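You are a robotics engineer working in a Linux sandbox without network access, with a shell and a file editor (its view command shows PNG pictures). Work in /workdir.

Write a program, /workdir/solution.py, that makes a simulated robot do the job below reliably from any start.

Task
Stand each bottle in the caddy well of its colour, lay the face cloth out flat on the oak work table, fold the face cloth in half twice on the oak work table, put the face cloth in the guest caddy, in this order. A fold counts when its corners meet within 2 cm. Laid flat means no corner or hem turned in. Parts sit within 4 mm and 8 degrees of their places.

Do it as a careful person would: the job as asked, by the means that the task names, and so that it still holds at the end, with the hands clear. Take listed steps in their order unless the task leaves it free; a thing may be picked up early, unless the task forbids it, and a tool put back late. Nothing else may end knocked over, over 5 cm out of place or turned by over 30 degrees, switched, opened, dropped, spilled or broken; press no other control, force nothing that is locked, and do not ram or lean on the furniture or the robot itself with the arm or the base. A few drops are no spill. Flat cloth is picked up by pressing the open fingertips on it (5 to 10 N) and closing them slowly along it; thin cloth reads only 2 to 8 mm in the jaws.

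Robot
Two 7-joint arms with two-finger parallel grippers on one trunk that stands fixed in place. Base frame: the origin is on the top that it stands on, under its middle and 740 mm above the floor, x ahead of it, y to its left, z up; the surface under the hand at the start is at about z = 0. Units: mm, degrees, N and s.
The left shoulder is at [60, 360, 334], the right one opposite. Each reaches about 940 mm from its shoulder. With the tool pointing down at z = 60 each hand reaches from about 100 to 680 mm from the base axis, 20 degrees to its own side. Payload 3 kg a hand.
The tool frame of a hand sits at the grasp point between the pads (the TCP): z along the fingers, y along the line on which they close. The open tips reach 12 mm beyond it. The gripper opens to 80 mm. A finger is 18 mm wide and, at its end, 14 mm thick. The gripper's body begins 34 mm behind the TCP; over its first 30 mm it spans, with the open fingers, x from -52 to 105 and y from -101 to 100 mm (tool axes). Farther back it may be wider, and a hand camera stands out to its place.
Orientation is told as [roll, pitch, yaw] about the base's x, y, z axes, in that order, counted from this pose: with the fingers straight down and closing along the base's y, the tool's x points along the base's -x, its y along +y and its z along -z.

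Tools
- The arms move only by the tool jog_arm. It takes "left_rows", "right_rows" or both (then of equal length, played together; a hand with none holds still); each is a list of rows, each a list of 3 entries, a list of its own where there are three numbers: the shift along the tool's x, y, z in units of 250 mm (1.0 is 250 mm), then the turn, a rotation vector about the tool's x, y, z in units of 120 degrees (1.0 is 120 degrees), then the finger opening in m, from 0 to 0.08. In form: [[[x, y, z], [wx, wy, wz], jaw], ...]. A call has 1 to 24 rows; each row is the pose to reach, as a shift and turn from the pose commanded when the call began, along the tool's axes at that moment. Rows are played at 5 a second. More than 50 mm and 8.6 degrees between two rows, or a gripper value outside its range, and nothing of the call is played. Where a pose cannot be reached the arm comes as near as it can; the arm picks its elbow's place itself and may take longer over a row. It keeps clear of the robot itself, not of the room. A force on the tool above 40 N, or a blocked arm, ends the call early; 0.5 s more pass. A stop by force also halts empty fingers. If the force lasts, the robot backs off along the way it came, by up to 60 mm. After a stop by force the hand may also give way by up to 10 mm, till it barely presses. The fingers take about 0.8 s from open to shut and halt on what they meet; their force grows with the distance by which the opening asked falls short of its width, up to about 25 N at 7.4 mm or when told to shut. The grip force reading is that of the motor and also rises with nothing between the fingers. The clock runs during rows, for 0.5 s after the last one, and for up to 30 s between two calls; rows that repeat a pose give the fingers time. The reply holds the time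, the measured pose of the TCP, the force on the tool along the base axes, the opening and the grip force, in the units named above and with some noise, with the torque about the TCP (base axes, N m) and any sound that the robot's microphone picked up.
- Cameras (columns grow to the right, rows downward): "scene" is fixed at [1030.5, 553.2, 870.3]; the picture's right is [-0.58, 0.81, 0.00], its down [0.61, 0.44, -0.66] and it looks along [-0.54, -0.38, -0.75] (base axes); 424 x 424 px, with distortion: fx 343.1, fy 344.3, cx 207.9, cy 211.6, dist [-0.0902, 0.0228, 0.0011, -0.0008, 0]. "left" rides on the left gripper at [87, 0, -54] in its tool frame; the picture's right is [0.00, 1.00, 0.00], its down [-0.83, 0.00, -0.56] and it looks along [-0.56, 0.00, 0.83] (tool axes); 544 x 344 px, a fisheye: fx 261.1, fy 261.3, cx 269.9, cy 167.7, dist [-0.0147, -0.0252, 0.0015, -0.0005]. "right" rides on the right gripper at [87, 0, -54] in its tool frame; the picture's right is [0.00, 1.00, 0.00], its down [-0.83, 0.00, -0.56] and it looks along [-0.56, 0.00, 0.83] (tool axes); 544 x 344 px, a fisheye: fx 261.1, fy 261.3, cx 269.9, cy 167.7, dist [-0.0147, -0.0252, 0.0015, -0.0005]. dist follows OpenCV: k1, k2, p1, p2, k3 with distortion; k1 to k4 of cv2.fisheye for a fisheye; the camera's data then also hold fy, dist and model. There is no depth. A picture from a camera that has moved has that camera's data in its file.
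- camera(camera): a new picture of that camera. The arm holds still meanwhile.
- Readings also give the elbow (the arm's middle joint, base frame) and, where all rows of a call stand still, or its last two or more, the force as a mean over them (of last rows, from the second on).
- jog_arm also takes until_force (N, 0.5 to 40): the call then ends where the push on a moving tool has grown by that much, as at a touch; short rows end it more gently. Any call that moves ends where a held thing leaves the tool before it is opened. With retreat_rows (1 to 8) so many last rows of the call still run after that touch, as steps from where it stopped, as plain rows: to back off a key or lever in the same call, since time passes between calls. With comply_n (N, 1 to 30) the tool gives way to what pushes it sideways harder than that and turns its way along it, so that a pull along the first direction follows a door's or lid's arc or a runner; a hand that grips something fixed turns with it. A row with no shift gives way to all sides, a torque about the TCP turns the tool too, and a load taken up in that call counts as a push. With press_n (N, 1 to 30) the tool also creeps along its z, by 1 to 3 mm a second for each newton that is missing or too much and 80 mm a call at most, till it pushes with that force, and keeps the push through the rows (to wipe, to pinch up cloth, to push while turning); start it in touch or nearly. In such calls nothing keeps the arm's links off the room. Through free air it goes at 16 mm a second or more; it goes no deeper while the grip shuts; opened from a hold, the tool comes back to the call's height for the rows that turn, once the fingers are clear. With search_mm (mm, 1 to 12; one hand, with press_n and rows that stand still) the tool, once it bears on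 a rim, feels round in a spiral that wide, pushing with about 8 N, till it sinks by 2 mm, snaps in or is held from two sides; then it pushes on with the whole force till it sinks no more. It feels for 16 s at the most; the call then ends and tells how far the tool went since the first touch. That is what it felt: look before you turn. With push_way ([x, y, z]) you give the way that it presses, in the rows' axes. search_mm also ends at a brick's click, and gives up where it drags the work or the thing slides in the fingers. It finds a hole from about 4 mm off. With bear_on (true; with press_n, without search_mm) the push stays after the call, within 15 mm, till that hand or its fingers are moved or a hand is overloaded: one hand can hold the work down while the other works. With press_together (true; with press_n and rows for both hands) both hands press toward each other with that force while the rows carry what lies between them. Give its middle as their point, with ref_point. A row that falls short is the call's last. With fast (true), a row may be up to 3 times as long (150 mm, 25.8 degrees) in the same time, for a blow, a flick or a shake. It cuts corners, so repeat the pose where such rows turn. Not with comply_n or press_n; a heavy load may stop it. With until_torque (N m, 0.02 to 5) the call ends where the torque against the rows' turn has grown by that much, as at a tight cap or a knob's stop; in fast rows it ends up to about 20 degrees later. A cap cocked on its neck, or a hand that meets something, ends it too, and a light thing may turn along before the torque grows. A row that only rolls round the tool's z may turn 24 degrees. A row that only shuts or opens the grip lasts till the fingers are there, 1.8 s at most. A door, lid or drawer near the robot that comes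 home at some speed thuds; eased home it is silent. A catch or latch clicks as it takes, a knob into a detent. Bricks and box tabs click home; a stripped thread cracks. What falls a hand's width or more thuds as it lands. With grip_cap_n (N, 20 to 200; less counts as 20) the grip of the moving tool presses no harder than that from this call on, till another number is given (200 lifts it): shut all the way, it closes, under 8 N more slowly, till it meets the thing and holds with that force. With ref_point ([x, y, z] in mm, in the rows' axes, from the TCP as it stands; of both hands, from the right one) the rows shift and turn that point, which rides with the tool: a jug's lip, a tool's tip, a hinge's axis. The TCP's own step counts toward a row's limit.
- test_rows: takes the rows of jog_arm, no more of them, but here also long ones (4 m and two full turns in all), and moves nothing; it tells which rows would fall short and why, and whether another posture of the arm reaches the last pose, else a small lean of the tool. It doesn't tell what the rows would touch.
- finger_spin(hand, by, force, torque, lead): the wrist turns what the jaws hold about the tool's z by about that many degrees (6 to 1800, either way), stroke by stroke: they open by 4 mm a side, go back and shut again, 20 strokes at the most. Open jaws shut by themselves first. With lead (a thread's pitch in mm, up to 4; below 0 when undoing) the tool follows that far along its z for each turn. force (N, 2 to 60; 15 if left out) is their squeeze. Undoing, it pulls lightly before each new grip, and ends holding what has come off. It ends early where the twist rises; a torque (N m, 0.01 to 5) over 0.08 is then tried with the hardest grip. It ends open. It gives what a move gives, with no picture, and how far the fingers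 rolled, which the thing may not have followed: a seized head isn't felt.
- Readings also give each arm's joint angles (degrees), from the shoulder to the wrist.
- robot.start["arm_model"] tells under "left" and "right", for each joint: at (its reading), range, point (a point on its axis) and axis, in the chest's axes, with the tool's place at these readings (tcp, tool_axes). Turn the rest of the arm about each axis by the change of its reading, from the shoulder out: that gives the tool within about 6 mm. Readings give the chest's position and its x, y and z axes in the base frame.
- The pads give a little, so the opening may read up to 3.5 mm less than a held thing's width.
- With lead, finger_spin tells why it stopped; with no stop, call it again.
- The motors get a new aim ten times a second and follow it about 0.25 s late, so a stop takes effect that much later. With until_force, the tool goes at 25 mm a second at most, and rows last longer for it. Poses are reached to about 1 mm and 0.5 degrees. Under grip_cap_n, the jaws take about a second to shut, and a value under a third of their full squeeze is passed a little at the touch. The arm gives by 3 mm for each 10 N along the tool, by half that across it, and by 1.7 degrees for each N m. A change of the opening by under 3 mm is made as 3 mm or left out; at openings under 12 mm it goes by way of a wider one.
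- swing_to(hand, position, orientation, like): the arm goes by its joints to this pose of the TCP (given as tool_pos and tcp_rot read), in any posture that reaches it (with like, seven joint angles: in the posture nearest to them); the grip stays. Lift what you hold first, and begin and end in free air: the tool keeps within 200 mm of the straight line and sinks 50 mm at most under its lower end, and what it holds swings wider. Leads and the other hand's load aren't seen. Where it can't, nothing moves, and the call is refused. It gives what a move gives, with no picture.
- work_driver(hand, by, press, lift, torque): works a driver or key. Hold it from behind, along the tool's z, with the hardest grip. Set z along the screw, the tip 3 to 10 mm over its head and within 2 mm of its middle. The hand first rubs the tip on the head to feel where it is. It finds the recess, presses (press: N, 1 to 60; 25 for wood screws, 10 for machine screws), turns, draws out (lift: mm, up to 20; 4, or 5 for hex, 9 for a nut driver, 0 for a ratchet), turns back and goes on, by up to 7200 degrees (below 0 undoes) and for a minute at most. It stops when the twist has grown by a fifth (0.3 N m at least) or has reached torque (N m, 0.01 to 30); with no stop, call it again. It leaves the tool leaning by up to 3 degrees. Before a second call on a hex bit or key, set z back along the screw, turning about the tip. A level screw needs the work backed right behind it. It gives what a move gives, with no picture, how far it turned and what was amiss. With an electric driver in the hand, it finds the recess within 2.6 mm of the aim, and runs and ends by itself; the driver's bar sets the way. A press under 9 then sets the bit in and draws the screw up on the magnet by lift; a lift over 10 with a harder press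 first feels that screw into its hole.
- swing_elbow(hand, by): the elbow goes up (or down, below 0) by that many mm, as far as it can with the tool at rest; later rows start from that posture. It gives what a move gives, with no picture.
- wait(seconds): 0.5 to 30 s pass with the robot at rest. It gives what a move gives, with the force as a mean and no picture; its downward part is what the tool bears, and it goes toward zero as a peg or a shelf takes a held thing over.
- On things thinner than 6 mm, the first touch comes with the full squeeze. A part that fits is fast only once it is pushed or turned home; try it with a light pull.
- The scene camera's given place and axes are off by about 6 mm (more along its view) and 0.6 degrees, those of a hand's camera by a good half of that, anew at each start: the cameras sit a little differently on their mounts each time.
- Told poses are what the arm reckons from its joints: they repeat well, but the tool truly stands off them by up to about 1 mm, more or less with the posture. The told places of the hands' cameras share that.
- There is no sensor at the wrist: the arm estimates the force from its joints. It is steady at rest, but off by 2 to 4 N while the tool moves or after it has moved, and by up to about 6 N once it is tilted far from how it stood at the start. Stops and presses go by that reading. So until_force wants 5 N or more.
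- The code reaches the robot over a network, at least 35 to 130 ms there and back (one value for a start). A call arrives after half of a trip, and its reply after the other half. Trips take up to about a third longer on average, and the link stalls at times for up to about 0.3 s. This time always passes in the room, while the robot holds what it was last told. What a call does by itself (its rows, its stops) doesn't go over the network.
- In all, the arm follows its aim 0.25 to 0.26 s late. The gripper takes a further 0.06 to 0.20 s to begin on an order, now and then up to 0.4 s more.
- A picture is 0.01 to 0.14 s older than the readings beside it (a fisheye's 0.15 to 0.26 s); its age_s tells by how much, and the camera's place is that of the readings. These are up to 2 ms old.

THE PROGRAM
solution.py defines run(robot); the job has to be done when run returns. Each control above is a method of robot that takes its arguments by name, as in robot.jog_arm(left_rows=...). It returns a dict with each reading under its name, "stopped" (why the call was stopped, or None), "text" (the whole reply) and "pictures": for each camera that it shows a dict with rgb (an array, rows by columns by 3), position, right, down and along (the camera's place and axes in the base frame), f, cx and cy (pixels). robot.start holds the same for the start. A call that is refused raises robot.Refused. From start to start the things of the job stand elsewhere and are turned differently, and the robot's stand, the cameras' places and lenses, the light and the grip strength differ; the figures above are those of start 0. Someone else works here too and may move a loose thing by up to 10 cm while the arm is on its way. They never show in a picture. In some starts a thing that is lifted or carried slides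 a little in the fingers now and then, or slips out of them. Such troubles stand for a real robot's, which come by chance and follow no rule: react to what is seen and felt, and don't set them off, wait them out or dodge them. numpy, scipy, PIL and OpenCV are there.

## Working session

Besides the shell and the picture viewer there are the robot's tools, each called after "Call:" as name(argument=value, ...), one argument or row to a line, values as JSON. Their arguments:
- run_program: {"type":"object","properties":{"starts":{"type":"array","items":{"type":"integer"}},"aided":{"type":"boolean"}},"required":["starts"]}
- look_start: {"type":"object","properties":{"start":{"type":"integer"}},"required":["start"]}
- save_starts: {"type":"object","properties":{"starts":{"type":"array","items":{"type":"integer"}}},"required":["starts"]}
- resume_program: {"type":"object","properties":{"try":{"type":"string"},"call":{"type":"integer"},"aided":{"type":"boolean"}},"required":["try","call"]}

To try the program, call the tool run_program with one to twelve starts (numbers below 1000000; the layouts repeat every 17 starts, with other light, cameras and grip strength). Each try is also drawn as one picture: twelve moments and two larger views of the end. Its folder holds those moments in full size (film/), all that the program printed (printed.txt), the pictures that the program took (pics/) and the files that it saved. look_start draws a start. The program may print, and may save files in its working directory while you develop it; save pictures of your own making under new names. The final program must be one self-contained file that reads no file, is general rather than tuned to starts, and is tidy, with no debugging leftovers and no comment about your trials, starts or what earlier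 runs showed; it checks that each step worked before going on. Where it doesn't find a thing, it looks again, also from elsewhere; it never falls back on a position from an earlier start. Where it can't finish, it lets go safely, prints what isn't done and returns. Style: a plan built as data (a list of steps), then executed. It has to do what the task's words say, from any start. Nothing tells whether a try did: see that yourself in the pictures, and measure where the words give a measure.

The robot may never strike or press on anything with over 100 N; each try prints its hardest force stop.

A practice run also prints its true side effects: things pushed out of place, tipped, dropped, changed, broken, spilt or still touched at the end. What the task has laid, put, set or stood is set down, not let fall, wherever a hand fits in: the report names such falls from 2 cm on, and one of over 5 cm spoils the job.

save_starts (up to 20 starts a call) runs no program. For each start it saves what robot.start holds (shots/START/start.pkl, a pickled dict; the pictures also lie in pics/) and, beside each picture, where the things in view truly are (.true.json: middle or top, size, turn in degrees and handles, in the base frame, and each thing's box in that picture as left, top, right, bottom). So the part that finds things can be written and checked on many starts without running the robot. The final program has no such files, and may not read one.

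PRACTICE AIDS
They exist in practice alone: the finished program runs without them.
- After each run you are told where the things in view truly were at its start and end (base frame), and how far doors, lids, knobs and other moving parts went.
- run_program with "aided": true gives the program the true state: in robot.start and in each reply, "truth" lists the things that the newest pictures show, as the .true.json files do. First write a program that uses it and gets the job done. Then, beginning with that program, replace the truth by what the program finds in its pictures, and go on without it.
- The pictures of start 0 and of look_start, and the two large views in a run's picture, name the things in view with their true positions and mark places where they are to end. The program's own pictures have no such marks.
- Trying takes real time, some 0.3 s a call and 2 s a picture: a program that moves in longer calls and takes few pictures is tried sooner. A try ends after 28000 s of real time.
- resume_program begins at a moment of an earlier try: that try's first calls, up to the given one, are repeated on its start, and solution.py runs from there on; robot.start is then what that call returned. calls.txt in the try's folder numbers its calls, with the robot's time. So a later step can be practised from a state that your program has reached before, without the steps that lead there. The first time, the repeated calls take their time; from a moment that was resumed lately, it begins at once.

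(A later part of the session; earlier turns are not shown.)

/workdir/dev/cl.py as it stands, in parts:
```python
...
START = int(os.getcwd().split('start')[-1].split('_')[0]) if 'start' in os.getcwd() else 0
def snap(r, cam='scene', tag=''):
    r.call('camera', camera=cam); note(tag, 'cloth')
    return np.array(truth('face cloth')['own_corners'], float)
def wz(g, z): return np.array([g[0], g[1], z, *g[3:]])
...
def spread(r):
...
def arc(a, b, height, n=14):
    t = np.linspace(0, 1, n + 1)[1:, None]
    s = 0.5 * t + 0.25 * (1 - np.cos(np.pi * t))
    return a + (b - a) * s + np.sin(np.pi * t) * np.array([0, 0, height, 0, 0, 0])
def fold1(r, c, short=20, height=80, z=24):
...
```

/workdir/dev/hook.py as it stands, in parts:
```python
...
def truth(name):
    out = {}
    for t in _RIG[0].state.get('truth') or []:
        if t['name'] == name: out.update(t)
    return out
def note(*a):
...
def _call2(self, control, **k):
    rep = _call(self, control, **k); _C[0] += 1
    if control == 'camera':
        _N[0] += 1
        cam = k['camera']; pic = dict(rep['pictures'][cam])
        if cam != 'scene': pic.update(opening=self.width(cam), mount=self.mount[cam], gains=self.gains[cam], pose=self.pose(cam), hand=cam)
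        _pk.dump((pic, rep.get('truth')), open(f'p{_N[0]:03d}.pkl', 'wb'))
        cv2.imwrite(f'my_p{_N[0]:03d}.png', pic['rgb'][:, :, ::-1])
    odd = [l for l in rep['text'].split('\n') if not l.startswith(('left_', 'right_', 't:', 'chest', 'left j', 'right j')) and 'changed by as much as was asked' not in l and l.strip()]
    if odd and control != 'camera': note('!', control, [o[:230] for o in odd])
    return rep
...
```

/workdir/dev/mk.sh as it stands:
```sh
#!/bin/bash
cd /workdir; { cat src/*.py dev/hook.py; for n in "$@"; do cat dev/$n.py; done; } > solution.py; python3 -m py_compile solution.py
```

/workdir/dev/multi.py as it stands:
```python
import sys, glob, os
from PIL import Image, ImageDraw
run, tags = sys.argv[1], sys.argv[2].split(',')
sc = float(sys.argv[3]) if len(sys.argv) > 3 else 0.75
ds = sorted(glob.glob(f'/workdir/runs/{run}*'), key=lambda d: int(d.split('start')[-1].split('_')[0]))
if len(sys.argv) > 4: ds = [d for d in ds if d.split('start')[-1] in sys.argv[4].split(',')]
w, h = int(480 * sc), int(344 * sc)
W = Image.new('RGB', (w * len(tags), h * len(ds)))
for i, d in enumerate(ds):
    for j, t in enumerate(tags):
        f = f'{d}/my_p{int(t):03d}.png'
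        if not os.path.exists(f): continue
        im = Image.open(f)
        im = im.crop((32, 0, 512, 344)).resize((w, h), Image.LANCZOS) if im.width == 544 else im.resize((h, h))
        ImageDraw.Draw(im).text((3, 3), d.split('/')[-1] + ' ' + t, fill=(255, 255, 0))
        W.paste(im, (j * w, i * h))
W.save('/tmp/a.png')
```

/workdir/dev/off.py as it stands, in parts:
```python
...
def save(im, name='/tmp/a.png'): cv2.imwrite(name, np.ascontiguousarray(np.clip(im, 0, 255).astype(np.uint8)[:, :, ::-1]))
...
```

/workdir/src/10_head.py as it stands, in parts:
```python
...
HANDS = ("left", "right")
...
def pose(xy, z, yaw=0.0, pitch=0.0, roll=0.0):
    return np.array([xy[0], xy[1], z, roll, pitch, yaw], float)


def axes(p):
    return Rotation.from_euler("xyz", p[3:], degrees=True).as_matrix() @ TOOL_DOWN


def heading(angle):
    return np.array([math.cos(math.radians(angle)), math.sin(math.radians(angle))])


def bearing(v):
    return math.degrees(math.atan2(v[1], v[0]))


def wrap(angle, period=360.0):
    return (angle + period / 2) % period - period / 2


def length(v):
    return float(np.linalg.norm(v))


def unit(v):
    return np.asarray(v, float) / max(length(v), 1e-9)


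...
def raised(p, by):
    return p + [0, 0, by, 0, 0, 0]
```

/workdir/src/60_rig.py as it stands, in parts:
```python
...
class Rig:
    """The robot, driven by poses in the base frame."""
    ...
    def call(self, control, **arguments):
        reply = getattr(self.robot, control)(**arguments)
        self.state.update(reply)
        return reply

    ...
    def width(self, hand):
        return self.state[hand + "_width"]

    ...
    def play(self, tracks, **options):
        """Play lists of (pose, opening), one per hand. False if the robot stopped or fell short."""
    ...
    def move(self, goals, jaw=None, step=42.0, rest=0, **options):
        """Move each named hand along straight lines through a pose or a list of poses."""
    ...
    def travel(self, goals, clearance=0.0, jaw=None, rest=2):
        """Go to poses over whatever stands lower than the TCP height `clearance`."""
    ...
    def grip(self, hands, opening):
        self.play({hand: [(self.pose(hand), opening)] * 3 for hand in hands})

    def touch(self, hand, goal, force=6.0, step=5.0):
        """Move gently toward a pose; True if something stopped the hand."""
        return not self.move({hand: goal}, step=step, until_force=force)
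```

View /tmp/a.png

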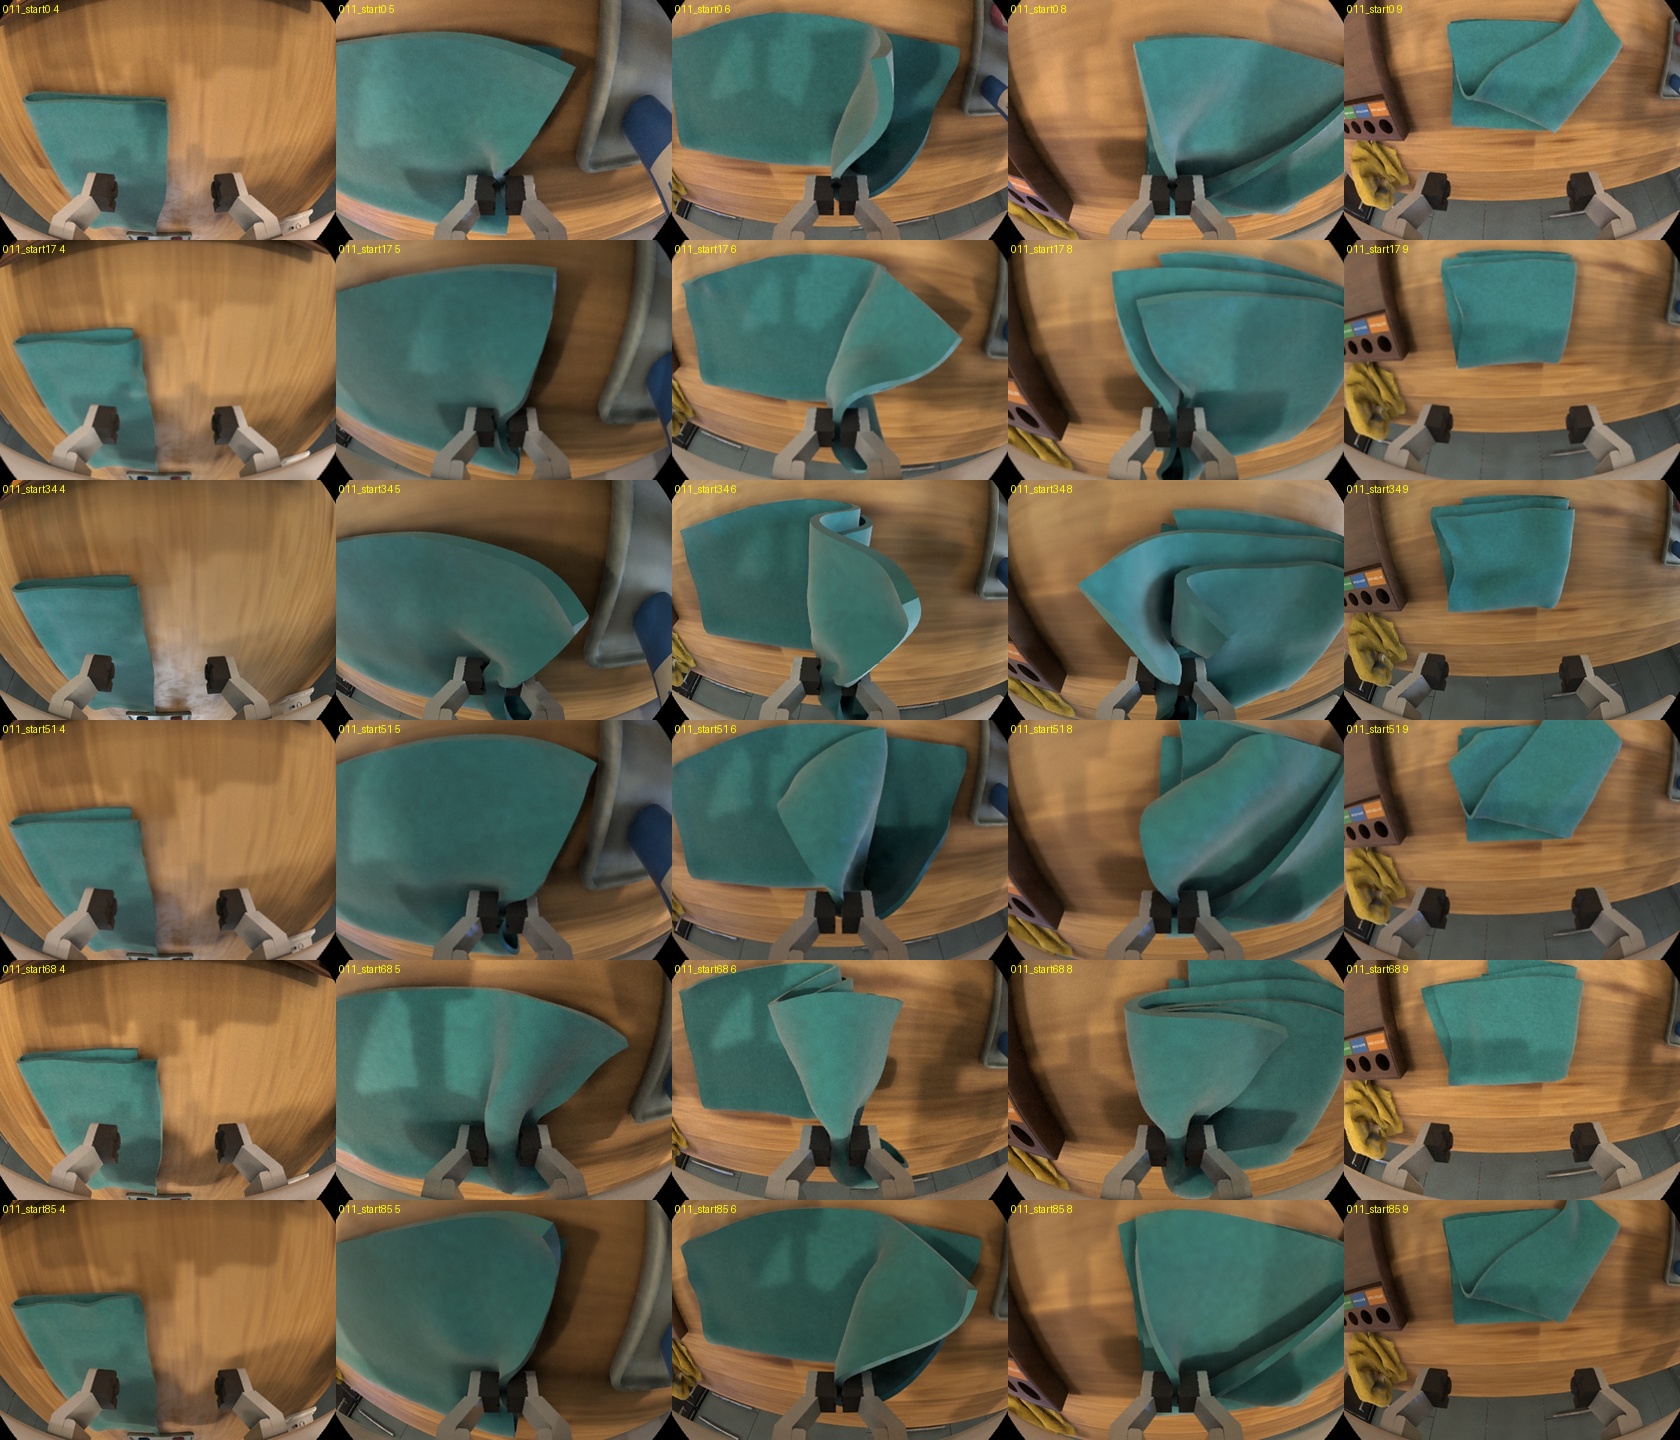

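```bash
cd /workdir; cat >> dev/cl.py <<'E'
def tip_pose(tip, z, yaw, roll, pitch=0.0):
    p = pose(tip, z, yaw, pitch, roll); p[:2] -= 12 * axes(p)[:2, 2]; return p
def nip(r, jobs, o, g, t, f, k, z0=27, step=4):
    """jobs: hand -> (edge point, inward, yaw)"""
    G = {}
    for h, (e, n, yaw) in jobs.items():
        s = np.sign(heading(yaw + 90) @ n)
        G[h] = tip_pose(e + (g + o / 2) * n, 0, yaw, s * t)
    r.travel({h: wz(p, z0 + 14) for h, p in G.items()}, 80, jaw=o, rest=0)
    for h, p in G.items(): r.touch(h, wz(p, 8), 5, 4)
    z = {h: r.pose(h)[2] for h in G}
    js = [o] * 4 + list(np.arange(o - step, 13, -step)) + [0, 0, 0]
    ok = r.play({h: [(r.pose(h) + np.r_[k * (o - max(j, 10)) / 2 * jobs[h][1], 0, 0, 0, 0], j) for j in js] for h in G}, press_n=f)
    if not ok: r.grip(list(G), 0)
    return {h: (round(float(z[h]), 1), round(float(r.pose(h)[2]), 1), r.width(h)) for h in G}
def quiet(r, cam='right'):
    r.call('camera', camera=cam)
    return np.array(truth('face cloth')['own_corners'], float)
E
cat > dev/c3.py <<'E'
V = [(40, -12, 10, 7, 0), (30, -4, 12, 7, 1), (30, -4, 12, 7, 0), (40, -4, 10, 7, 1), (40, -4, 10, 7, 0), (40, 6, 0, 8, 0), (32, 6, 0, 8, 1), (40, -4, 0, 10, 1), (48, -4, 7, 7, 1), (40, 3, 7, 7, 1)]
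def run(robot):
    r = Rig(robot)
    flat = spread(r)
    c = fold1(r, flat)
    r.travel({'left': pose((600, 420), 200, -90)}, 120)
    for i in range(10):
        var = V[(i + 3 * (START // 17)) % len(V)]
        a, b = ((0, 1), (3, 2)) if i % 2 == 0 else ((3, 2), (0, 1))
        n = unit(c[b[0], :2] - c[a[0], :2]); u = np.array([n[1], -n[0]]); u *= np.sign(u[0])
        e = c[a[0], :2] + (50 + 7 * (i % 3)) * u
        res = nip(r, {'right': (e, n, bearing(u))}, *var)
        c1 = quiet(r)
        p = r.pose('right'); up = p + np.r_[40 * n, 85, 0, 0, 0]; up[3] = 0
        r.move({'right': up}, step=25, rest=2); w = r.width('right')
        c2 = quiet(r)
        note('T', var, res['right'], w, 'lag', round((c[a[1], :2] - c[a[0], :2]) @ n), 'drag', round((c1[b[0], :2] - c[b[0], :2]) @ n), 'z', c2[a[0], 2], c2[a[1], 2])
        back = p + np.r_[-12 * n, 4, 0, 0, 0]; back[3] = 0
        r.move({'right': back}, step=25, rest=2); r.grip(['right'], 70)
        r.move({'right': back + np.r_[-15 * n, 60, 0, 0, 0]}, rest=2)
        c = quiet(r)
E
dev/mk.sh cl c3
```

```text
(no output)
```

Call:
run_program(
  starts=[0,17,34,51,68,85],
  aided=true,
)

```text
start 0: the program ran to its end; ended at 204 s after 127 calls; force stops 3, the hardest at 40 N; side effects: none; picture: runs/012_start0/film.png
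truly, at the start (base frame, mm): after sun bottle middle [363.0, 375.0, 44.0], turned -102.0 degrees; bath foam bottle middle [443.0, 255.0, 44.0], turned -93.0 degrees; hand wash bottle middle [504.0, 411.0, 39.0], turned 60.0 degrees; bath salts bottle middle [363.0, 255.0, 37.0], turned -75.0 degrees; shampoo bottle middle [403.0, 315.0, 44.0], turned -66.0 degrees; face cloth middle [416.0, -17.0, 12.0], its own corners [[471.0, 97.0, 3.0], [387.0, 151.0, 3.0], [327.0, -131.0, 10.0], [445.0, -185.0, 3.0]], 43% lying open; oak work table top [353.0, 0.0, 0.0], turned -90.0 degrees; guest caddy top [340.0, -325.0, 5.0], turned -90.0 degrees; toiletries tray middle [403.0, 315.0, 6.0], turned -90.0 degrees; yellow t-shirt middle [641.0, -371.0, 32.0], its own corners (two of the hem, then the upper outer ends) [[562.0, -376.0, 1.0], [634.0, -367.0, 1.0], [690.0, -469.0, 1.0], [586.0, -294.0, 1.0]], the middle of its top edge [725.0, -393.0, 5.0], 20% lying open
truly, at the end (base frame, mm): bath foam bottle middle [445.0, 254.0, 44.0], turned -89.0 degrees; hand wash bottle middle [504.0, 411.0, 39.0], turned 60.0 degrees; bath salts bottle middle [363.0, 255.0, 37.0], turned -75.0 degrees; shampoo bottle middle [403.0, 315.0, 44.0], turned -66.0 degrees; face cloth middle [475.0, 60.0, 14.0], its own corners [[381.0, 175.0, 3.0], [394.0, 168.0, 16.0], [459.0, -15.0, 3.0], [453.0, 86.0, 3.0]], 36% lying open; oak work table top [353.0, 0.0, 0.0], turned -90.0 degrees; guest caddy top [340.0, -325.0, 5.0], turned -90.0 degrees; clock case tray middle [553.0, -90.0, -180.0], turned -90.0 degrees; toiletries tray middle [403.0, 315.0, 6.0], turned -90.0 degrees; guest caddy middle [378.0, -325.0, 14.0], turned -90.0 degrees; yellow t-shirt middle [641.0, -371.0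, 32.0], its own corners (two of the hem, then the upper outer ends) [[562.0, -376.0, 1.0], [634.0, -367.0, 1.0], [690.0, -469.0, 1.0], [586.0, -294.0, 1.0]], the middle of its top edge [725.0, -393.0, 5.0], 20% lying open

start 17: the program ran to its end; ended at 221 s after 126 calls; force stops 2, the hardest at 40 N; side effects: none; picture: runs/012_start17/film.png
truly, at the start (base frame, mm): after sun bottle middle [363.0, 375.0, 44.0], turned -102.0 degrees; bath foam bottle middle [443.0, 255.0, 44.0], turned -93.0 degrees; hand wash bottle middle [504.0, 411.0, 39.0], turned 60.0 degrees; bath salts bottle middle [363.0, 255.0, 37.0], turned -75.0 degrees; shampoo bottle middle [403.0, 315.0, 44.0], turned -66.0 degrees; face cloth middle [416.0, -17.0, 12.0], its own corners [[471.0, 97.0, 3.0], [387.0, 151.0, 3.0], [327.0, -131.0, 10.0], [445.0, -185.0, 3.0]], 43% lying open; oak work table top [353.0, 0.0, 0.0], turned -90.0 degrees; guest caddy top [340.0, -325.0, 5.0], turned -90.0 degrees; toiletries tray middle [403.0, 315.0, 6.0], turned -90.0 degrees; yellow t-shirt middle [641.0, -371.0, 32.0], its own corners (two of the hem, then the upper outer ends) [[562.0, -376.0, 1.0], [634.0, -367.0, 1.0], [690.0, -469.0, 1.0], [586.0, -294.0, 1.0]], the middle of its top edge [725.0, -393.0, 5.0], 20% lying open
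truly, at the end (base frame, mm): after sun bottle middle [352.0, 390.0, 44.0], turned -97.0 degrees; bath foam bottle middle [388.0, 298.0, 19.0], turned -127.0 degrees; hand wash bottle middle [504.0, 411.0, 39.0], turned 60.0 degrees; bath salts bottle middle [359.0, 270.0, 37.0], turned -66.0 degrees; shampoo bottle middle [397.0, 334.0, 44.0], turned -61.0 degrees; face cloth middle [457.0, 20.0, 7.0], its own corners [[393.0, 176.0, 3.0], [397.0, 167.0, 16.0], [382.0, -115.0, 17.0], [378.0, -106.0, 3.0]], 50% lying open; oak work table top [353.0, 0.0, 0.0], turned -90.0 degrees; guest caddy top [340.0, -325.0, 5.0], turned -90.0 degrees; guest caddy middle [378.0, -325.0, 14.0], turned -90.0 degrees; clock case tray middle [553.0, -90.0, -180.0], turned -90.0 degrees; toiletries tray middle [397.0, 334.0, 6.0], turned -85.0 degrees; yellow t-shirt middle [641.0, -371.0, 32.0], its own corners (two of the hem, then the upper outer ends) [[562.0, -376.0, 1.0], [634.0, -367.0, 1.0], [690.0, -469.0, 1.0], [586.0, -294.0, 1.0]], the middle of its top edge [725.0, -393.0, 5.0], 20% lying open; case ring middle [637.0, -40.0, -170.0], turned -90.0 degrees; clock dial tray middle [553.0, -390.0, -180.0], turned -90.0 degrees

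start 34: the program ran to its end; ended at 206 s after 125 calls; force stops 1, the hardest at 40 N; side effects: none; picture: runs/012_start34/film.png
truly, at the start (base frame, mm): after sun bottle middle [363.0, 375.0, 44.0], turned -102.0 degrees; bath foam bottle middle [443.0, 255.0, 44.0], turned -93.0 degrees; hand wash bottle middle [504.0, 411.0, 39.0], turned 60.0 degrees; bath salts bottle middle [363.0, 255.0, 37.0], turned -75.0 degrees; shampoo bottle middle [403.0, 315.0, 44.0], turned -66.0 degrees; face cloth middle [416.0, -17.0, 12.0], its own corners [[471.0, 97.0, 3.0], [387.0, 151.0, 3.0], [327.0, -131.0, 10.0], [445.0, -185.0, 3.0]], 43% lying open; oak work table top [353.0, 0.0, 0.0], turned -90.0 degrees; guest caddy top [340.0, -325.0, 5.0], turned -90.0 degrees; toiletries tray middle [403.0, 315.0, 6.0], turned -90.0 degrees
truly, at the end (base frame, mm): after sun bottle middle [363.0, 375.0, 44.0], turned -102.0 degrees; bath foam bottle middle [439.0, 255.0, 44.0], turned -97.0 degrees; hand wash bottle middle [504.0, 411.0, 39.0], turned 60.0 degrees; bath salts bottle middle [363.0, 255.0, 37.0], turned -75.0 degrees; shampoo bottle middle [403.0, 315.0, 44.0], turned -66.0 degrees; face cloth middle [466.0, 51.0, 8.0], its own corners [[397.0, 200.0, 3.0], [403.0, 200.0, 17.0], [394.0, -84.0, 6.0], [392.0, -47.0, 3.0]], 49% lying open; oak work table top [353.0, 0.0, 0.0], turned -90.0 degrees; guest caddy top [340.0, -325.0, 5.0], turned -90.0 degrees; guest caddy middle [378.0, -325.0, 14.0], turned -90.0 degrees; toiletries tray middle [403.0, 315.0, 6.0], turned -90.0 degrees; yellow t-shirt middle [641.0, -371.0, 32.0], its own corners (two of the hem, then the upper outer ends) [[562.0, -376.0, 1.0], [634.0,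 -367.0, 1.0], [690.0, -469.0, 1.0], [586.0, -294.0, 1.0]], the middle of its top edge [725.0, -393.0, 5.0], 20% lying open

start 51: the program ran to its end; ended at 220 s after 125 calls; force stops 1, the hardest at 40 N; side effects: none; picture: runs/012_start51/film.png
truly, at the start (base frame, mm): after sun bottle middle [363.0, 375.0, 44.0], turned -102.0 degrees; bath foam bottle middle [443.0, 255.0, 44.0], turned -93.0 degrees; hand wash bottle middle [504.0, 411.0, 39.0], turned 60.0 degrees; bath salts bottle middle [363.0, 255.0, 37.0], turned -75.0 degrees; shampoo bottle middle [403.0, 315.0, 44.0], turned -66.0 degrees; face cloth middle [416.0, -17.0, 12.0], its own corners [[471.0, 97.0, 3.0], [387.0, 151.0, 3.0], [327.0, -131.0, 10.0], [445.0, -185.0, 3.0]], 43% lying open; oak work table top [353.0, 0.0, 0.0], turned -90.0 degrees; guest caddy top [340.0, -325.0, 5.0], turned -90.0 degrees; toiletries tray middle [403.0, 315.0, 6.0], turned -90.0 degrees; yellow t-shirt middle [641.0, -371.0, 32.0], its own corners (two of the hem, then the upper outer ends) [[562.0, -376.0, 1.0], [634.0, -367.0, 1.0], [690.0, -469.0, 1.0], [586.0, -294.0, 1.0]], the middle of its top edge [725.0, -393.0, 5.0], 20% lying open; guest caddy middle [378.0, -325.0, 14.0], turned -90.0 degrees
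truly, at the end (base frame, mm): bath foam bottle middle [441.0, 256.0, 44.0], turned -95.0 degrees; hand wash bottle middle [504.0, 411.0, 39.0], turned 60.0 degrees; bath salts bottle middle [363.0, 255.0, 37.0], turned -75.0 degrees; face cloth middle [474.0, 17.0, 7.0], its own corners [[414.0, 172.0, 3.0], [408.0, 165.0, 18.0], [411.0, -119.0, 10.0], [398.0, -121.0, 3.0]], 50% lying open; oak work table top [353.0, 0.0, 0.0], turned -90.0 degrees; guest caddy middle [378.0, -325.0, 14.0], turned -90.0 degrees; toiletries tray middle [403.0, 315.0, 6.0], turned -90.0 degrees; yellow t-shirt middle [641.0, -371.0, 32.0], its own corners (two of the hem, then the upper outer ends) [[562.0, -376.0, 1.0], [634.0, -367.0, 1.0], [690.0, -469.0, 1.0], [586.0, -294.0, 1.0]], the middle of its top edge [725.0, -393.0, 5.0], 20% lying open

start 68: the program ran to its end; ended at 221 s after 126 calls; force stops 1, the hardest at 40 N; side effects: none; picture: runs/012_start68/film.png
truly, at the start (base frame, mm): after sun bottle middle [363.0, 375.0, 44.0], turned -102.0 degrees; bath foam bottle middle [443.0, 255.0, 44.0], turned -93.0 degrees; hand wash bottle middle [504.0, 411.0, 39.0], turned 60.0 degrees; bath salts bottle middle [363.0, 255.0, 37.0], turned -75.0 degrees; shampoo bottle middle [403.0, 315.0, 44.0], turned -66.0 degrees; face cloth middle [416.0, -17.0, 12.0], its own corners [[471.0, 97.0, 3.0], [387.0, 151.0, 3.0], [327.0, -131.0, 10.0], [445.0, -185.0, 3.0]], 43% lying open; oak work table top [353.0, 0.0, 0.0], turned -90.0 degrees; guest caddy top [340.0, -325.0, 5.0], turned -90.0 degrees; toiletries tray middle [403.0, 315.0, 6.0], turned -90.0 degrees
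truly, at the end (base frame, mm): after sun bottle middle [368.0, 373.0, 44.0], turned -103.0 degrees; bath foam bottle middle [389.0, 266.0, 19.0], turned -84.0 degrees; hand wash bottle middle [504.0, 411.0, 39.0], turned 60.0 degrees; bath salts bottle middle [248.0, 142.0, 14.0], turned 66.0 degrees; face cloth middle [468.0, 53.0, 7.0], its own corners [[402.0, 206.0, 3.0], [411.0, 208.0, 16.0], [388.0, -90.0, 11.0], [400.0, -84.0, 3.0]], 51% lying open; oak work table top [353.0, 0.0, 0.0], turned -90.0 degrees; guest caddy middle [378.0, -325.0, 14.0], turned -90.0 degrees; toiletries tray middle [406.0, 313.0, 6.0], turned -91.0 degrees; yellow t-shirt middle [641.0, -371.0, 32.0], its own corners (two of the hem, then the upper outer ends) [[562.0, -376.0, 1.0], [634.0, -367.0, 1.0], [690.0, -469.0, 1.0], [586.0, -294.0, 1.0]], the middle of its top edge [725.0, -393.0, 5.0], 20% lying open

start 85: the program ran to its end; ended at 229 s after 124 calls; force stops 0; side effects: none; picture: runs/012_start85/film.png
truly, at the start (base frame, mm): after sun bottle middle [363.0, 375.0, 44.0], turned -102.0 degrees; bath foam bottle middle [443.0, 255.0, 44.0], turned -93.0 degrees; hand wash bottle middle [504.0, 411.0, 39.0], turned 60.0 degrees; bath salts bottle middle [363.0, 255.0, 37.0], turned -75.0 degrees; shampoo bottle middle [403.0, 315.0, 44.0], turned -66.0 degrees; face cloth middle [416.0, -17.0, 12.0], its own corners [[471.0, 97.0, 3.0], [387.0, 151.0, 3.0], [327.0, -130.0, 10.0], [445.0, -185.0, 3.0]], 43% lying open; oak work table top [353.0, 0.0, 0.0], turned -90.0 degrees; guest caddy top [341.0, -325.0, 5.0], turned -90.0 degrees; toiletries tray middle [403.0, 315.0, 6.0], turned -90.0 degrees; guest caddy middle [378.0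, -325.0, 14.0], turned -90.0 degrees; yellow t-shirt middle [641.0, -371.0, 32.0], its own corners (two of the hem, then the upper outer ends) [[562.0, -375.0, 1.0], [634.0, -367.0, 1.0], [690.0, -469.0, 1.0], [586.0, -294.0, 1.0]], the middle of its top edge [725.0, -393.0, 5.0], 20% lying open
truly, at the end (base frame, mm): after sun bottle middle [363.0, 375.0, 44.0], turned -102.0 degrees; bath foam bottle middle [437.0, 258.0, 44.0], turned -94.0 degrees; hand wash bottle middle [504.0, 411.0, 39.0], turned 60.0 degrees; bath salts bottle middle [363.0, 255.0, 37.0], turned -75.0 degrees; shampoo bottle middle [403.0, 315.0, 44.0], turned -66.0 degrees; face cloth middle [455.0, 1.0, 8.0], its own corners [[399.0, 156.0, 3.0], [400.0, 158.0, 11.0], [369.0, -122.0, 12.0], [372.0, -124.0, 3.0]], 49% lying open; oak work table top [353.0, 0.0, 0.0], turned -90.0 degrees; guest caddy top [341.0, -325.0, 5.0], turned -90.0 degrees; guest caddy middle [378.0, -325.0, 14.0], turned -90.0 degrees; toiletries tray middle [403.0, 315.0, 6.0], turned -90.0 degrees; yellow t-shirt middle [641.0, -371.0, 32.0], its own corners (two of the hem, then the upper outer ends) [[562.0, -375.0, 1.0], [634.0, -367.0, 1.0], [690.0, -469.0, 1.0], [586.0, -294.0, 1.0]], the middle of its top edge [725.0, -393.0, 5.0], 20% lying open
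```

```bash
cd /workdir; cat runs/012_start*/log.txt | grep ' T ' | cut -d' ' -f6- | sort; grep -h '!' runs/012_start*/log.txt | cut -c1-150 | grep -v "force" | head
```

```text
(30, -4, 12, 7, 0) (17.8, 16.9, 6.1) 4.3 lag 10 drag -1 z 89.0 97.0 
(30, -4, 12, 7, 0) (18.1, 16.7, 7.0) 5.9 lag 1 drag -1 z 87.0 100.0 
(30, -4, 12, 7, 0) (18.4, 16.9, 7.6) 2.8 lag 1 drag -2 z 3.0 99.0 
(30, -4, 12, 7, 0) (56.0, 55.5, 0.0) 0.0 lag 0 drag 0 z 3.0 17.0 
(30, -4, 12, 7, 0) (58.4, 56.4, 0.0) 0.0 lag -2 drag 0 z 3.0 18.0 
(30, -4, 12, 7, 0) (58.6, 56.1, 0.0) 0.0 lag 0 drag 0 z 3.0 20.0 
(30, -4, 12, 7, 1) (17.8, 17.2, 6.1) 2.9 lag -3 drag 0 z 6.0 100.0 
(30, -4, 12, 7, 1) (17.9, 18.3, 7.6) 5.4 lag 8 drag 0 z 84.0 91.0 
(30, -4, 12, 7, 1) (18.0, 16.9, 2.8) 2.8 lag -3 drag 0 z 3.0 106.0 
(30, -4, 12, 7, 1) (18.5, 18.0, 7.1) 4.2 lag 1 drag 0 z 85.0 96.0 
(30, -4, 12, 7, 1) (18.5, 18.5, 6.2) 2.5 lag 6 drag 0 z 3.0 103.0 
(30, -4, 12, 7, 1) (18.6, 19.5, 6.3) 4.0 lag 4 drag 0 z 93.0 101.0 
(32, 6, 0, 8, 1) (19.5, 18.7, 4.1) 3.8 lag 1 drag 0 z 3.0 92.0 
(32, 6, 0, 8, 1) (20.0, 18.9, 7.0) 7.0 lag -7 drag 0 z 62.0 74.0 
(32, 6, 0, 8, 1) (20.0, 19.2, 3.7) 3.5 lag -1 drag 0 z 3.0 110.0 
(32, 6, 0, 8, 1) (45.5, 44.1, 0.0) 0.0 lag 1 drag 0 z 3.0 18.0 
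(32, 6, 0, 8, 1) (45.8, 44.9, 0.0) 0.0 lag -1 drag 0 z 3.0 16.0 
(32, 6, 0, 8, 1) (46.5, 45.6, 0.0) 0.0 lag -2 drag 0 z 3.0 18.0 
(40, -12, 10, 7, 0) (18.0, 18.5, 4.9) 3.8 lag 0 drag -14 z 92.0 104.0 
(40, -12, 10, 7, 0) (18.1, 19.2, 6.4) 4.6 lag 6 drag -2 z 94.0 100.0 
(40, -12, 10, 7, 0) (18.2, 17.6, 4.8) 4.6 lag -3 drag -12 z 79.0 93.0 
(40, -12, 10, 7, 0) (18.4, 18.2, 5.9) 2.9 lag 6 drag 0 z 3.0 103.0 
(40, -12, 10, 7, 0) (29.9, 17.1, 0.0) 0.0 lag -1 drag 0 z 3.0 16.0 
(40, -12, 10, 7, 0) (56.7, 54.7, 0.0) 0.0 lag 0 drag 0 z 3.0 19.0 
(40, -4, 0, 10, 1) (19.0, 17.9, 8.6) 8.4 lag 4 drag -1 z 81.0 95.0 
(40, -4, 0, 10, 1) (19.0, 17.9, 9.3) 7.9 lag -2 drag -1 z 89.0 109.0 
(40, -4, 0, 10, 1) (19.2, 17.6, 2.9) 2.9 lag 1 drag 0 z 3.0 115.0 
(40, -4, 0, 10, 1) (20.2, 18.3, 8.2) 4.6 lag -35 drag 0 z 3.0 3.0 
(40, -4, 0, 10, 1) (27.4, 17.8, 8.6) 8.0 lag -2 drag 0 z 85.0 120.0 
(40, -4, 0, 10, 1) (45.7, 19.0, 0.0) 0.0 lag 1 drag 0 z 3.0 17.0 
(40, -4, 10, 7, 0) (18.0, 17.2, 7.5) 6.7 lag 5 drag -1 z 79.0 110.0 
(40, -4, 10, 7, 0) (18.2, 18.2, 8.4) 7.4 lag 1 drag -11 z 85.0 99.0 
(40, -4, 10, 7, 0) (18.3, 18.9, 9.2) 5.3 lag -2 drag -6 z 94.0 121.0 
(40, -4, 10, 7, 0) (18.3, 19.4, 6.2) 5.1 lag -1 drag -8 z 104.0 114.0 
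(40, -4, 10, 7, 0) (19.0, 16.8, 8.7) 8.5 lag -2 drag -7 z 89.0 111.0 
(40, -4, 10, 7, 0) (54.5, 53.1, 0.0) 0.0 lag 0 drag 0 z 3.0 17.0 
(40, -4, 10, 7, 1) (17.9, 19.6, 5.4) 4.1 lag 11 drag 0 z 94.0 113.0 
(40, -4, 10, 7, 1) (18.0, 16.4, 9.1) 8.2 lag 7 drag 0 z 87.0 106.0 
(40, -4, 10, 7, 1) (18.0, 16.8, 10.4) 9.9 lag -6 drag 1 z 90.0 95.0 
(40, -4, 10, 7, 1) (18.1, 18.9, 7.0) 5.3 lag 2 drag -2 z 105.0 115.0 
(40, -4, 10, 7, 1) (18.2, 16.8, 5.9) 5.5 lag 1 drag -1 z 81.0 119.0 
(40, -4, 10, 7, 1) (55.6, 55.9, 0.0) 0.0 lag 2 drag 0 z 3.0 20.0 
(40, 3, 7, 7, 1) (16.7, 16.9, 11.0) 9.6 lag -3 drag 0 z 94.0 120.0 
(40, 3, 7, 7, 1) (16.8, 16.6, 9.6) 9.3 lag -2 drag 0 z 95.0 105.0 
(40, 3, 7, 7, 1) (18.2, 17.2, 11.5) 11.1 lag 0 drag 0 z 94.0 120.0 
(40, 3, 7, 7, 1) (31.7, 28.7, 9.3) 8.7 lag -43 drag 2 z 3.0 3.0 
(40, 3, 7, 7, 1) (52.2, 51.2, 0.0) 0.0 lag 1 drag 0 z 3.0 21.0 
(40, 3, 7, 7, 1) (52.6, 52.5, 0.0) 0.0 lag 2 drag 0 z 3.0 17.0 
(40, 6, 0, 8, 0) (19.4, 18.8, 5.4) 4.1 lag 8 drag -14 z 85.0 109.0 
(40, 6, 0, 8, 0) (19.8, 19.5, 8.5) 7.6 lag 3 drag -9 z 76.0 92.0 
(40, 6, 0, 8, 0) (20.0, 19.1, 6.8) 4.6 lag 2 drag -1 z 8.0 91.0 
(40, 6, 0, 8, 0) (20.1, 19.1, 4.8) 4.7 lag 6 drag -5 z 3.0 97.0 
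(40, 6, 0, 8, 0) (22.0, 19.6, 10.3) 9.2 lag 2 drag -1 z 70.0 97.0 
(40, 6, 0, 8, 0) (43.6, 21.6, 0.0) 0.0 lag 1 drag 0 z 3.0 17.0 
(48, -4, 7, 7, 1) (16.8, 17.4, 7.5) 6.4 lag 3 drag 0 z 75.0 111.0 
(48, -4, 7, 7, 1) (17.1, 17.2, 12.0) 11.3 lag 2 drag 0 z 72.0 120.0 
(48, -4, 7, 7, 1) (17.1, 17.5, 6.8) 6.2 lag 4 drag 0 z 97.0 108.0 
(48, -4, 7, 7, 1) (17.2, 19.1, 8.3) 6.7 lag -1 drag -1 z 83.0 108.0 
(48, -4, 7, 7, 1) (52.7, 54.0, 0.0) 0.0 lag -2 drag 0 z 3.0 17.0 
(48, -4, 7, 7, 1) (53.2, 54.7, 0.0) 0.0 lag 5 drag 0 z 3.0 16.0 
[86s w302 c46 p10] ! jog_arm ['stops so far: 1, the hardest at 40 N'] 
[87s w304 c47 p10] ! jog_arm ['stops so far: 1, the hardest at 40 N'] 
[90s w312 c48 p10] ! jog_arm ['stops so far: 1, the hardest at 40 N'] 
[92s w317 c50 p11] ! jog_arm ['stops so far: 1, the hardest at 40 N'] 
[94s w320 c52 p12] ! jog_arm ['stops so far: 1, the hardest at 40 N'] 
[96s w323 c53 p12] ! jog_arm ['stops so far: 1, the hardest at 40 N'] 
[97s w326 c54 p12] ! jog_arm ['stops so far: 1, the hardest at 40 N'] 
[100s w332 c56 p13] ! jog_arm ['stops so far: 1, the hardest at 40 N'] 
[102s w338 c57 p13] ! jog_arm ['stops so far: 1, the hardest at 40 N'] 
[106s w355 c58 p13] ! jog_arm ['stops so far: 1, the hardest at 40 N'] 
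```

```bash
cd /workdir; sed -i "s/and 'changed by as much as was asked' not in l/and 'changed by as much as was asked' not in l and 'stops so far' not in l/" dev/hook.py; grep -h -E "over|pinched" runs/011_start{0,17,34}/log.txt | cut -c1-170; python3 dev/multi.py 011 3,4 1 0,17,34; cp /tmp/a.png /tmp/b.png;  python3 dev/multi.py 012 5,6,8,9,11,12 0.6 17,34,85; python3 -c "
from PIL import Image
a=Image.open('/tmp/b.png').resize((576,619));b=Image.open('/tmp/a.png')
W=Image.new('RGB',(a.width+b.width,max(a.height,b.height)));W.paste(a,(0,0));W.paste(b,(a.width,0));W.save('/tmp/a.png')"
```

```text
[19s w67 c7 p1] pinched left [ 393.6  130.4   20.9    0.4    0.2 -101.9] 8.6 [2.5, -0.1, 7.1] 
[19s w67 c7 p1] pinched right [ 339.  -114.3   15.9   -0.4    0.    78. ] 8.0 [0.3, 0.3, 6.8] 
[46s w173 c18 p2] pinched left [663.8 152.6  16.2  -0.2  -0.3 -92.8] 8.6 [0.1, -0.5, 7.0] 
[46s w173 c18 p2] pinched right [ 652.1 -101.    17.     0.2    0.    87.4] 7.0 [0.4, 0.4, 7.1] 
[49s w191 c20 p3] over cloth TRUE [[384, 187, 3], [395, 187, 22], [379, -114, 12], [371, -112, 3]] top 27.0 open 0.48
[67s w238 c28 p4] pinched right [481.9 177.8  20.3  -0.1  -0.2  -3. ] 5.5 [2.9, -0.3, 7.5] 
[19s w68 c7 p1] pinched left [ 392.5  130.7   20.7    0.4   -0.1 -101.7] 8.5 [-1.2, 1.1, 7.1] 
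[19s w68 c7 p1] pinched right [ 338.8 -114.6   17.9   -0.3   -0.1   78. ] 4.4 [1.6, 1.0, 7.0] 
[47s w175 c18 p2] pinched left [663.9 153.7  15.7   0.   -0.2 -91.8] 8.3 [-1.2, 0.6, 6.4] 
[47s w175 c18 p2] pinched right [ 656.4 -103.5   16.1   -0.2    0.    88.2] 3.2 [0.9, -1.3, 6.9] 
[50s w193 c20 p3] over cloth TRUE [[386, 178, 3], [395, 178, 26], [385, -120, 8], [380, -122, 3]] top 26.0 open 0.49
[71s w248 c28 p4] pinched right [481.1 168.1  17.7 -10.   -0.3  -1.8] 7.8 [0.6, -0.7, 6.8] 
[19s w67 c7 p1] pinched left [ 392.7  131.1   20.6    0.4   -0.1 -101.8] 8.0 [1.7, -1.2, 6.7] 
[19s w67 c7 p1] pinched right [ 339.1 -113.9   15.9   -0.2   -0.2   78. ] 6.5 [-1.4, 1.7, 6.9] 
[46s w180 c18 p2] pinched left [663.7 152.6  15.9   0.    0.4 -93.8] 8.4 [0.6, 0.3, 6.9] 
[46s w180 c18 p2] pinched right [ 647.3 -101.5   15.9   -0.1   -0.1   86.4] 3.1 [1.2, 1.4, 7.4] 
[49s w200 c20 p3] over cloth TRUE [[389, 190, 3], [400, 182, 9], [374, -108, 9], [370, -109, 3]] top 27.0 open 0.49
[67s w249 c28 p4] pinched right [482.4 172.8  16.5  -7.8  -0.3  -4.8] 12.6 [-1.7, -1.8, 11.0] 
```

View /tmp/a.png

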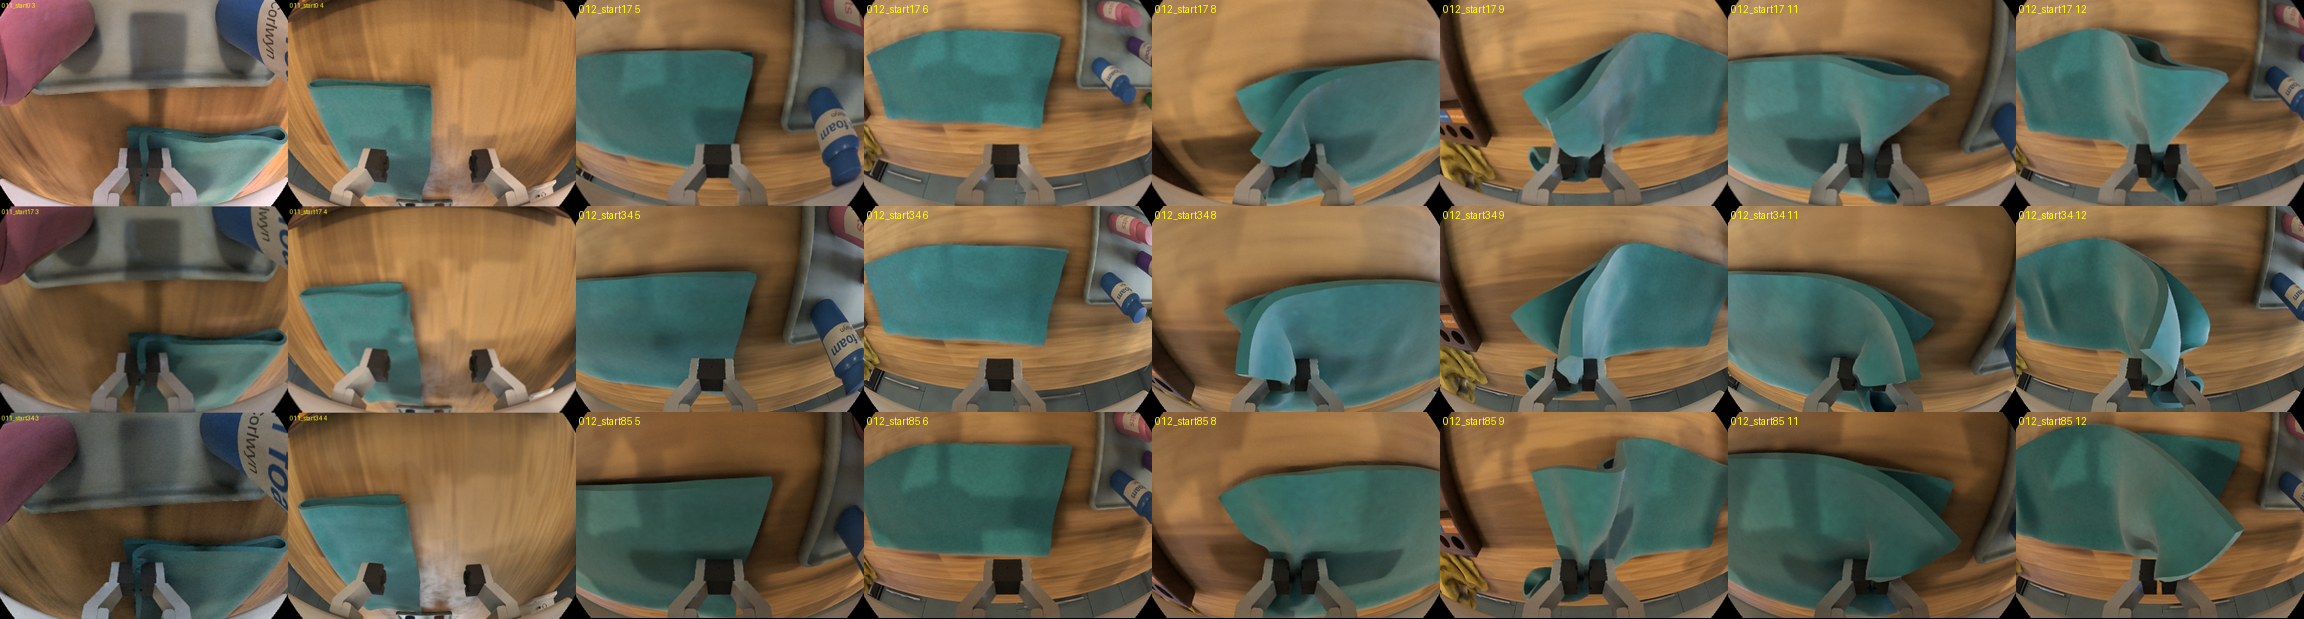

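```bash
cd /workdir; cat >> dev/cl.py <<'E'
def let_go(r, outs, o=64):
    P = {h: r.pose(h) for h in outs}; w = {h: r.width(h) for h in outs}
    js = list(np.arange(20, o + 1, 11)) + [o] * 2
    r.play({h: [(P[h] + np.r_[(j - w[h]) / 2 * outs[h], 0, 0, 0, 0], j) for j in js] for h in outs})
    r.move({h: raised(r.pose(h), 70) for h in outs}, step=25, rest=2)
def hem_jobs(L, R, inward, side=18):
    along = unit(L - R); yaw = bearing(along); n = np.array([along[1], -along[0]]) * inward
    return {'left': (L - side * along, n, yaw - 180), 'right': (R + side * along, n, yaw)}
def spread2(r, dy=0):
    r.travel({'left': pose((420, 200), 250, -90), 'right': pose((420, -200), 250, 90)}, 200, jaw=40)
    c = quiet(r, 'left')
    note(nip(r, hem_jobs(c[1, :2], c[2, :2], 1), 36, -6, 8, 7, 1))
    span = length(r.pose('left')[:2] - r.pose('right')[:2]); yc = truth('oak work table')['top'][1] + dy
    def both(x, z, s=span): return {'left': pose((x, yc + s / 2), z, -90), 'right': pose((x, yc - s / 2), z, 90)}
    r.move({h: raised(r.pose(h), 100) for h in HANDS}, step=25)
    r.move(both(400, 340), step=30, rest=3)
    way = [both(370, 320), both(380, 290), both(440, 220), both(520, 140), both(600, 60), both(640, 24)]
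    r.move({h: [w[h] for w in way] for h in HANDS}, step=25, rest=2)
    let_go(r, {h: np.array([1., 0]) for h in HANDS})
    return snap(r, 'right', 'flat')
def fold_a(r, c, o, short, z):
    note(nip(r, hem_jobs(c[1, :2], c[2, :2], -1), o, -4, 4, 7, 1, z0=15))
    e = hem_jobs(c[0, :2], c[3, :2], 1)
    r.move({h: arc(r.pose(h), pose(e[h][0] + short * e[h][1], z, e[h][2]), 80) for h in HANDS}, rest=2)
    c1 = quiet(r, 'left'); note('over', c1[1] - c1[0], c1[2] - c1[3], 'shift', c1[0] - c[0], c1[3] - c[3])
    let_go(r, {h: -e[h][1] for h in HANDS})
    c1 = quiet(r, 'right'); note('GAP1', o, short, z, c1[1] - c1[0], c1[2] - c1[3], 'shift', c1[0] - c[0], c1[3] - c[3])
    return c1
def fold_b(r, c, u, way, o, along, short, z):
    a, b = ((0, 1), (3, 2)) if way < 0 else ((3, 2), (0, 1))
    n = unit(c[b[0], :2] - c[a[0], :2]); yaw = bearing(u)
    note(nip(r, {'right': (c[a[0], :2] + along * u, n, yaw)}, o, -2, 7, 7, 1, z0=20))
    r.move({'right': arc(r.pose('right'), pose(c[b[0], :2] + along * u - short * n, z, yaw), 80)}, rest=2)
    c1 = quiet(r); note('over2', r.width('right'), *(c1[list(a + b[1:])] - c1[b[0]]), 'shift', c1[b[0]] - c[b[0]])
    let_go(r, {'right': n}, 75)
    r.move({'right': pose(c[b[0], :2] + 75 * u - 75 * n, 170, yaw)}, rest=2)
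    c1 = quiet(r); note('GAP2', way, o, along, short, z, *(c1[list(a + b[1:])] - c1[b[0]]), 'shift', c1[b[0]] - c[b[0]])
    return c1, c1[b[0], :2] + 75 * u - 75 * n
def stow(r, mid, n, o, g, t):
    bay = np.array(truth('guest caddy')['top'][:2])
    r.travel({'right': pose((330, -700), 300, 0)}, 200, rest=0)
    yaw = wrap(bearing(n) + 90); yaw = yaw if abs(yaw) < 135 else 180
    note(nip(r, {'left': (mid - 76 * n, n, yaw)}, o, g, t, 8, 1, z0=36))
    snap(r, 'left', 'nipped')
    p = r.pose('left')
    r.move({'left': [p + np.r_[15 * n, 50, 0, 0, 0], pose(mid - 10 * n, 190, yaw)]}, step=25, rest=2); snap(r, 'left', 'hang'); snap(r)
    def at(dy, z, roll): return pose(bay + [0, dy], z, 0, 0, -roll)
    r.move({'left': at(-10, 190, 30)}, step=30)
    r.move({'left': [at(-35, 135, 35), at(-10, 95, 30), at(25, 55, 20), at(52, 38, 12)]}, step=20, rest=2); snap(r, 'left', 'laid')
    let_go(r, {'left': np.array([0, 1.])}, 53)
    r.move({'left': pose(bay + [0, 80], 170, 0, 0, -15)}, rest=2)
    c = snap(r, 'left', 'stowed'); note('GAP3', *(c[1:] - c[0]), 'mid', np.array(truth('face cloth')['centre'][:2]) - bay)
E
cat > dev/c4.py <<'E'
def run(robot):
    r = Rig(robot); i = START // 17 % 6
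    flat = spread2(r)
    u = unit(flat[1, :2] - flat[0, :2] + flat[2, :2] - flat[3, :2]); v = np.array([-u[1], u[0]])
    c = fold_a(r, flat, [30, 36, 44][i % 3], [16, 22, 30][i % 3], [24, 30][i // 3])
    r.travel({'left': pose((600, 420), 200, -90)}, 120)
    way = [-1, -1, 1, 1, -1, -1][i]
    c, mid = fold_b(r, c, u, way, 48, [55, 70][i % 2], 30, [36, 42][i // 3])
    n = [-v, -v, -v, -v, -u, u][i]
    stow(r, mid, n, *[(48, -2, 10), (70, -2, 12), (50, -2, 16), (70, -2, 14), (60, -2, 14), (60, -2, 14)][i])
E
dev/mk.sh cl c4
```

```text
(no output)
```

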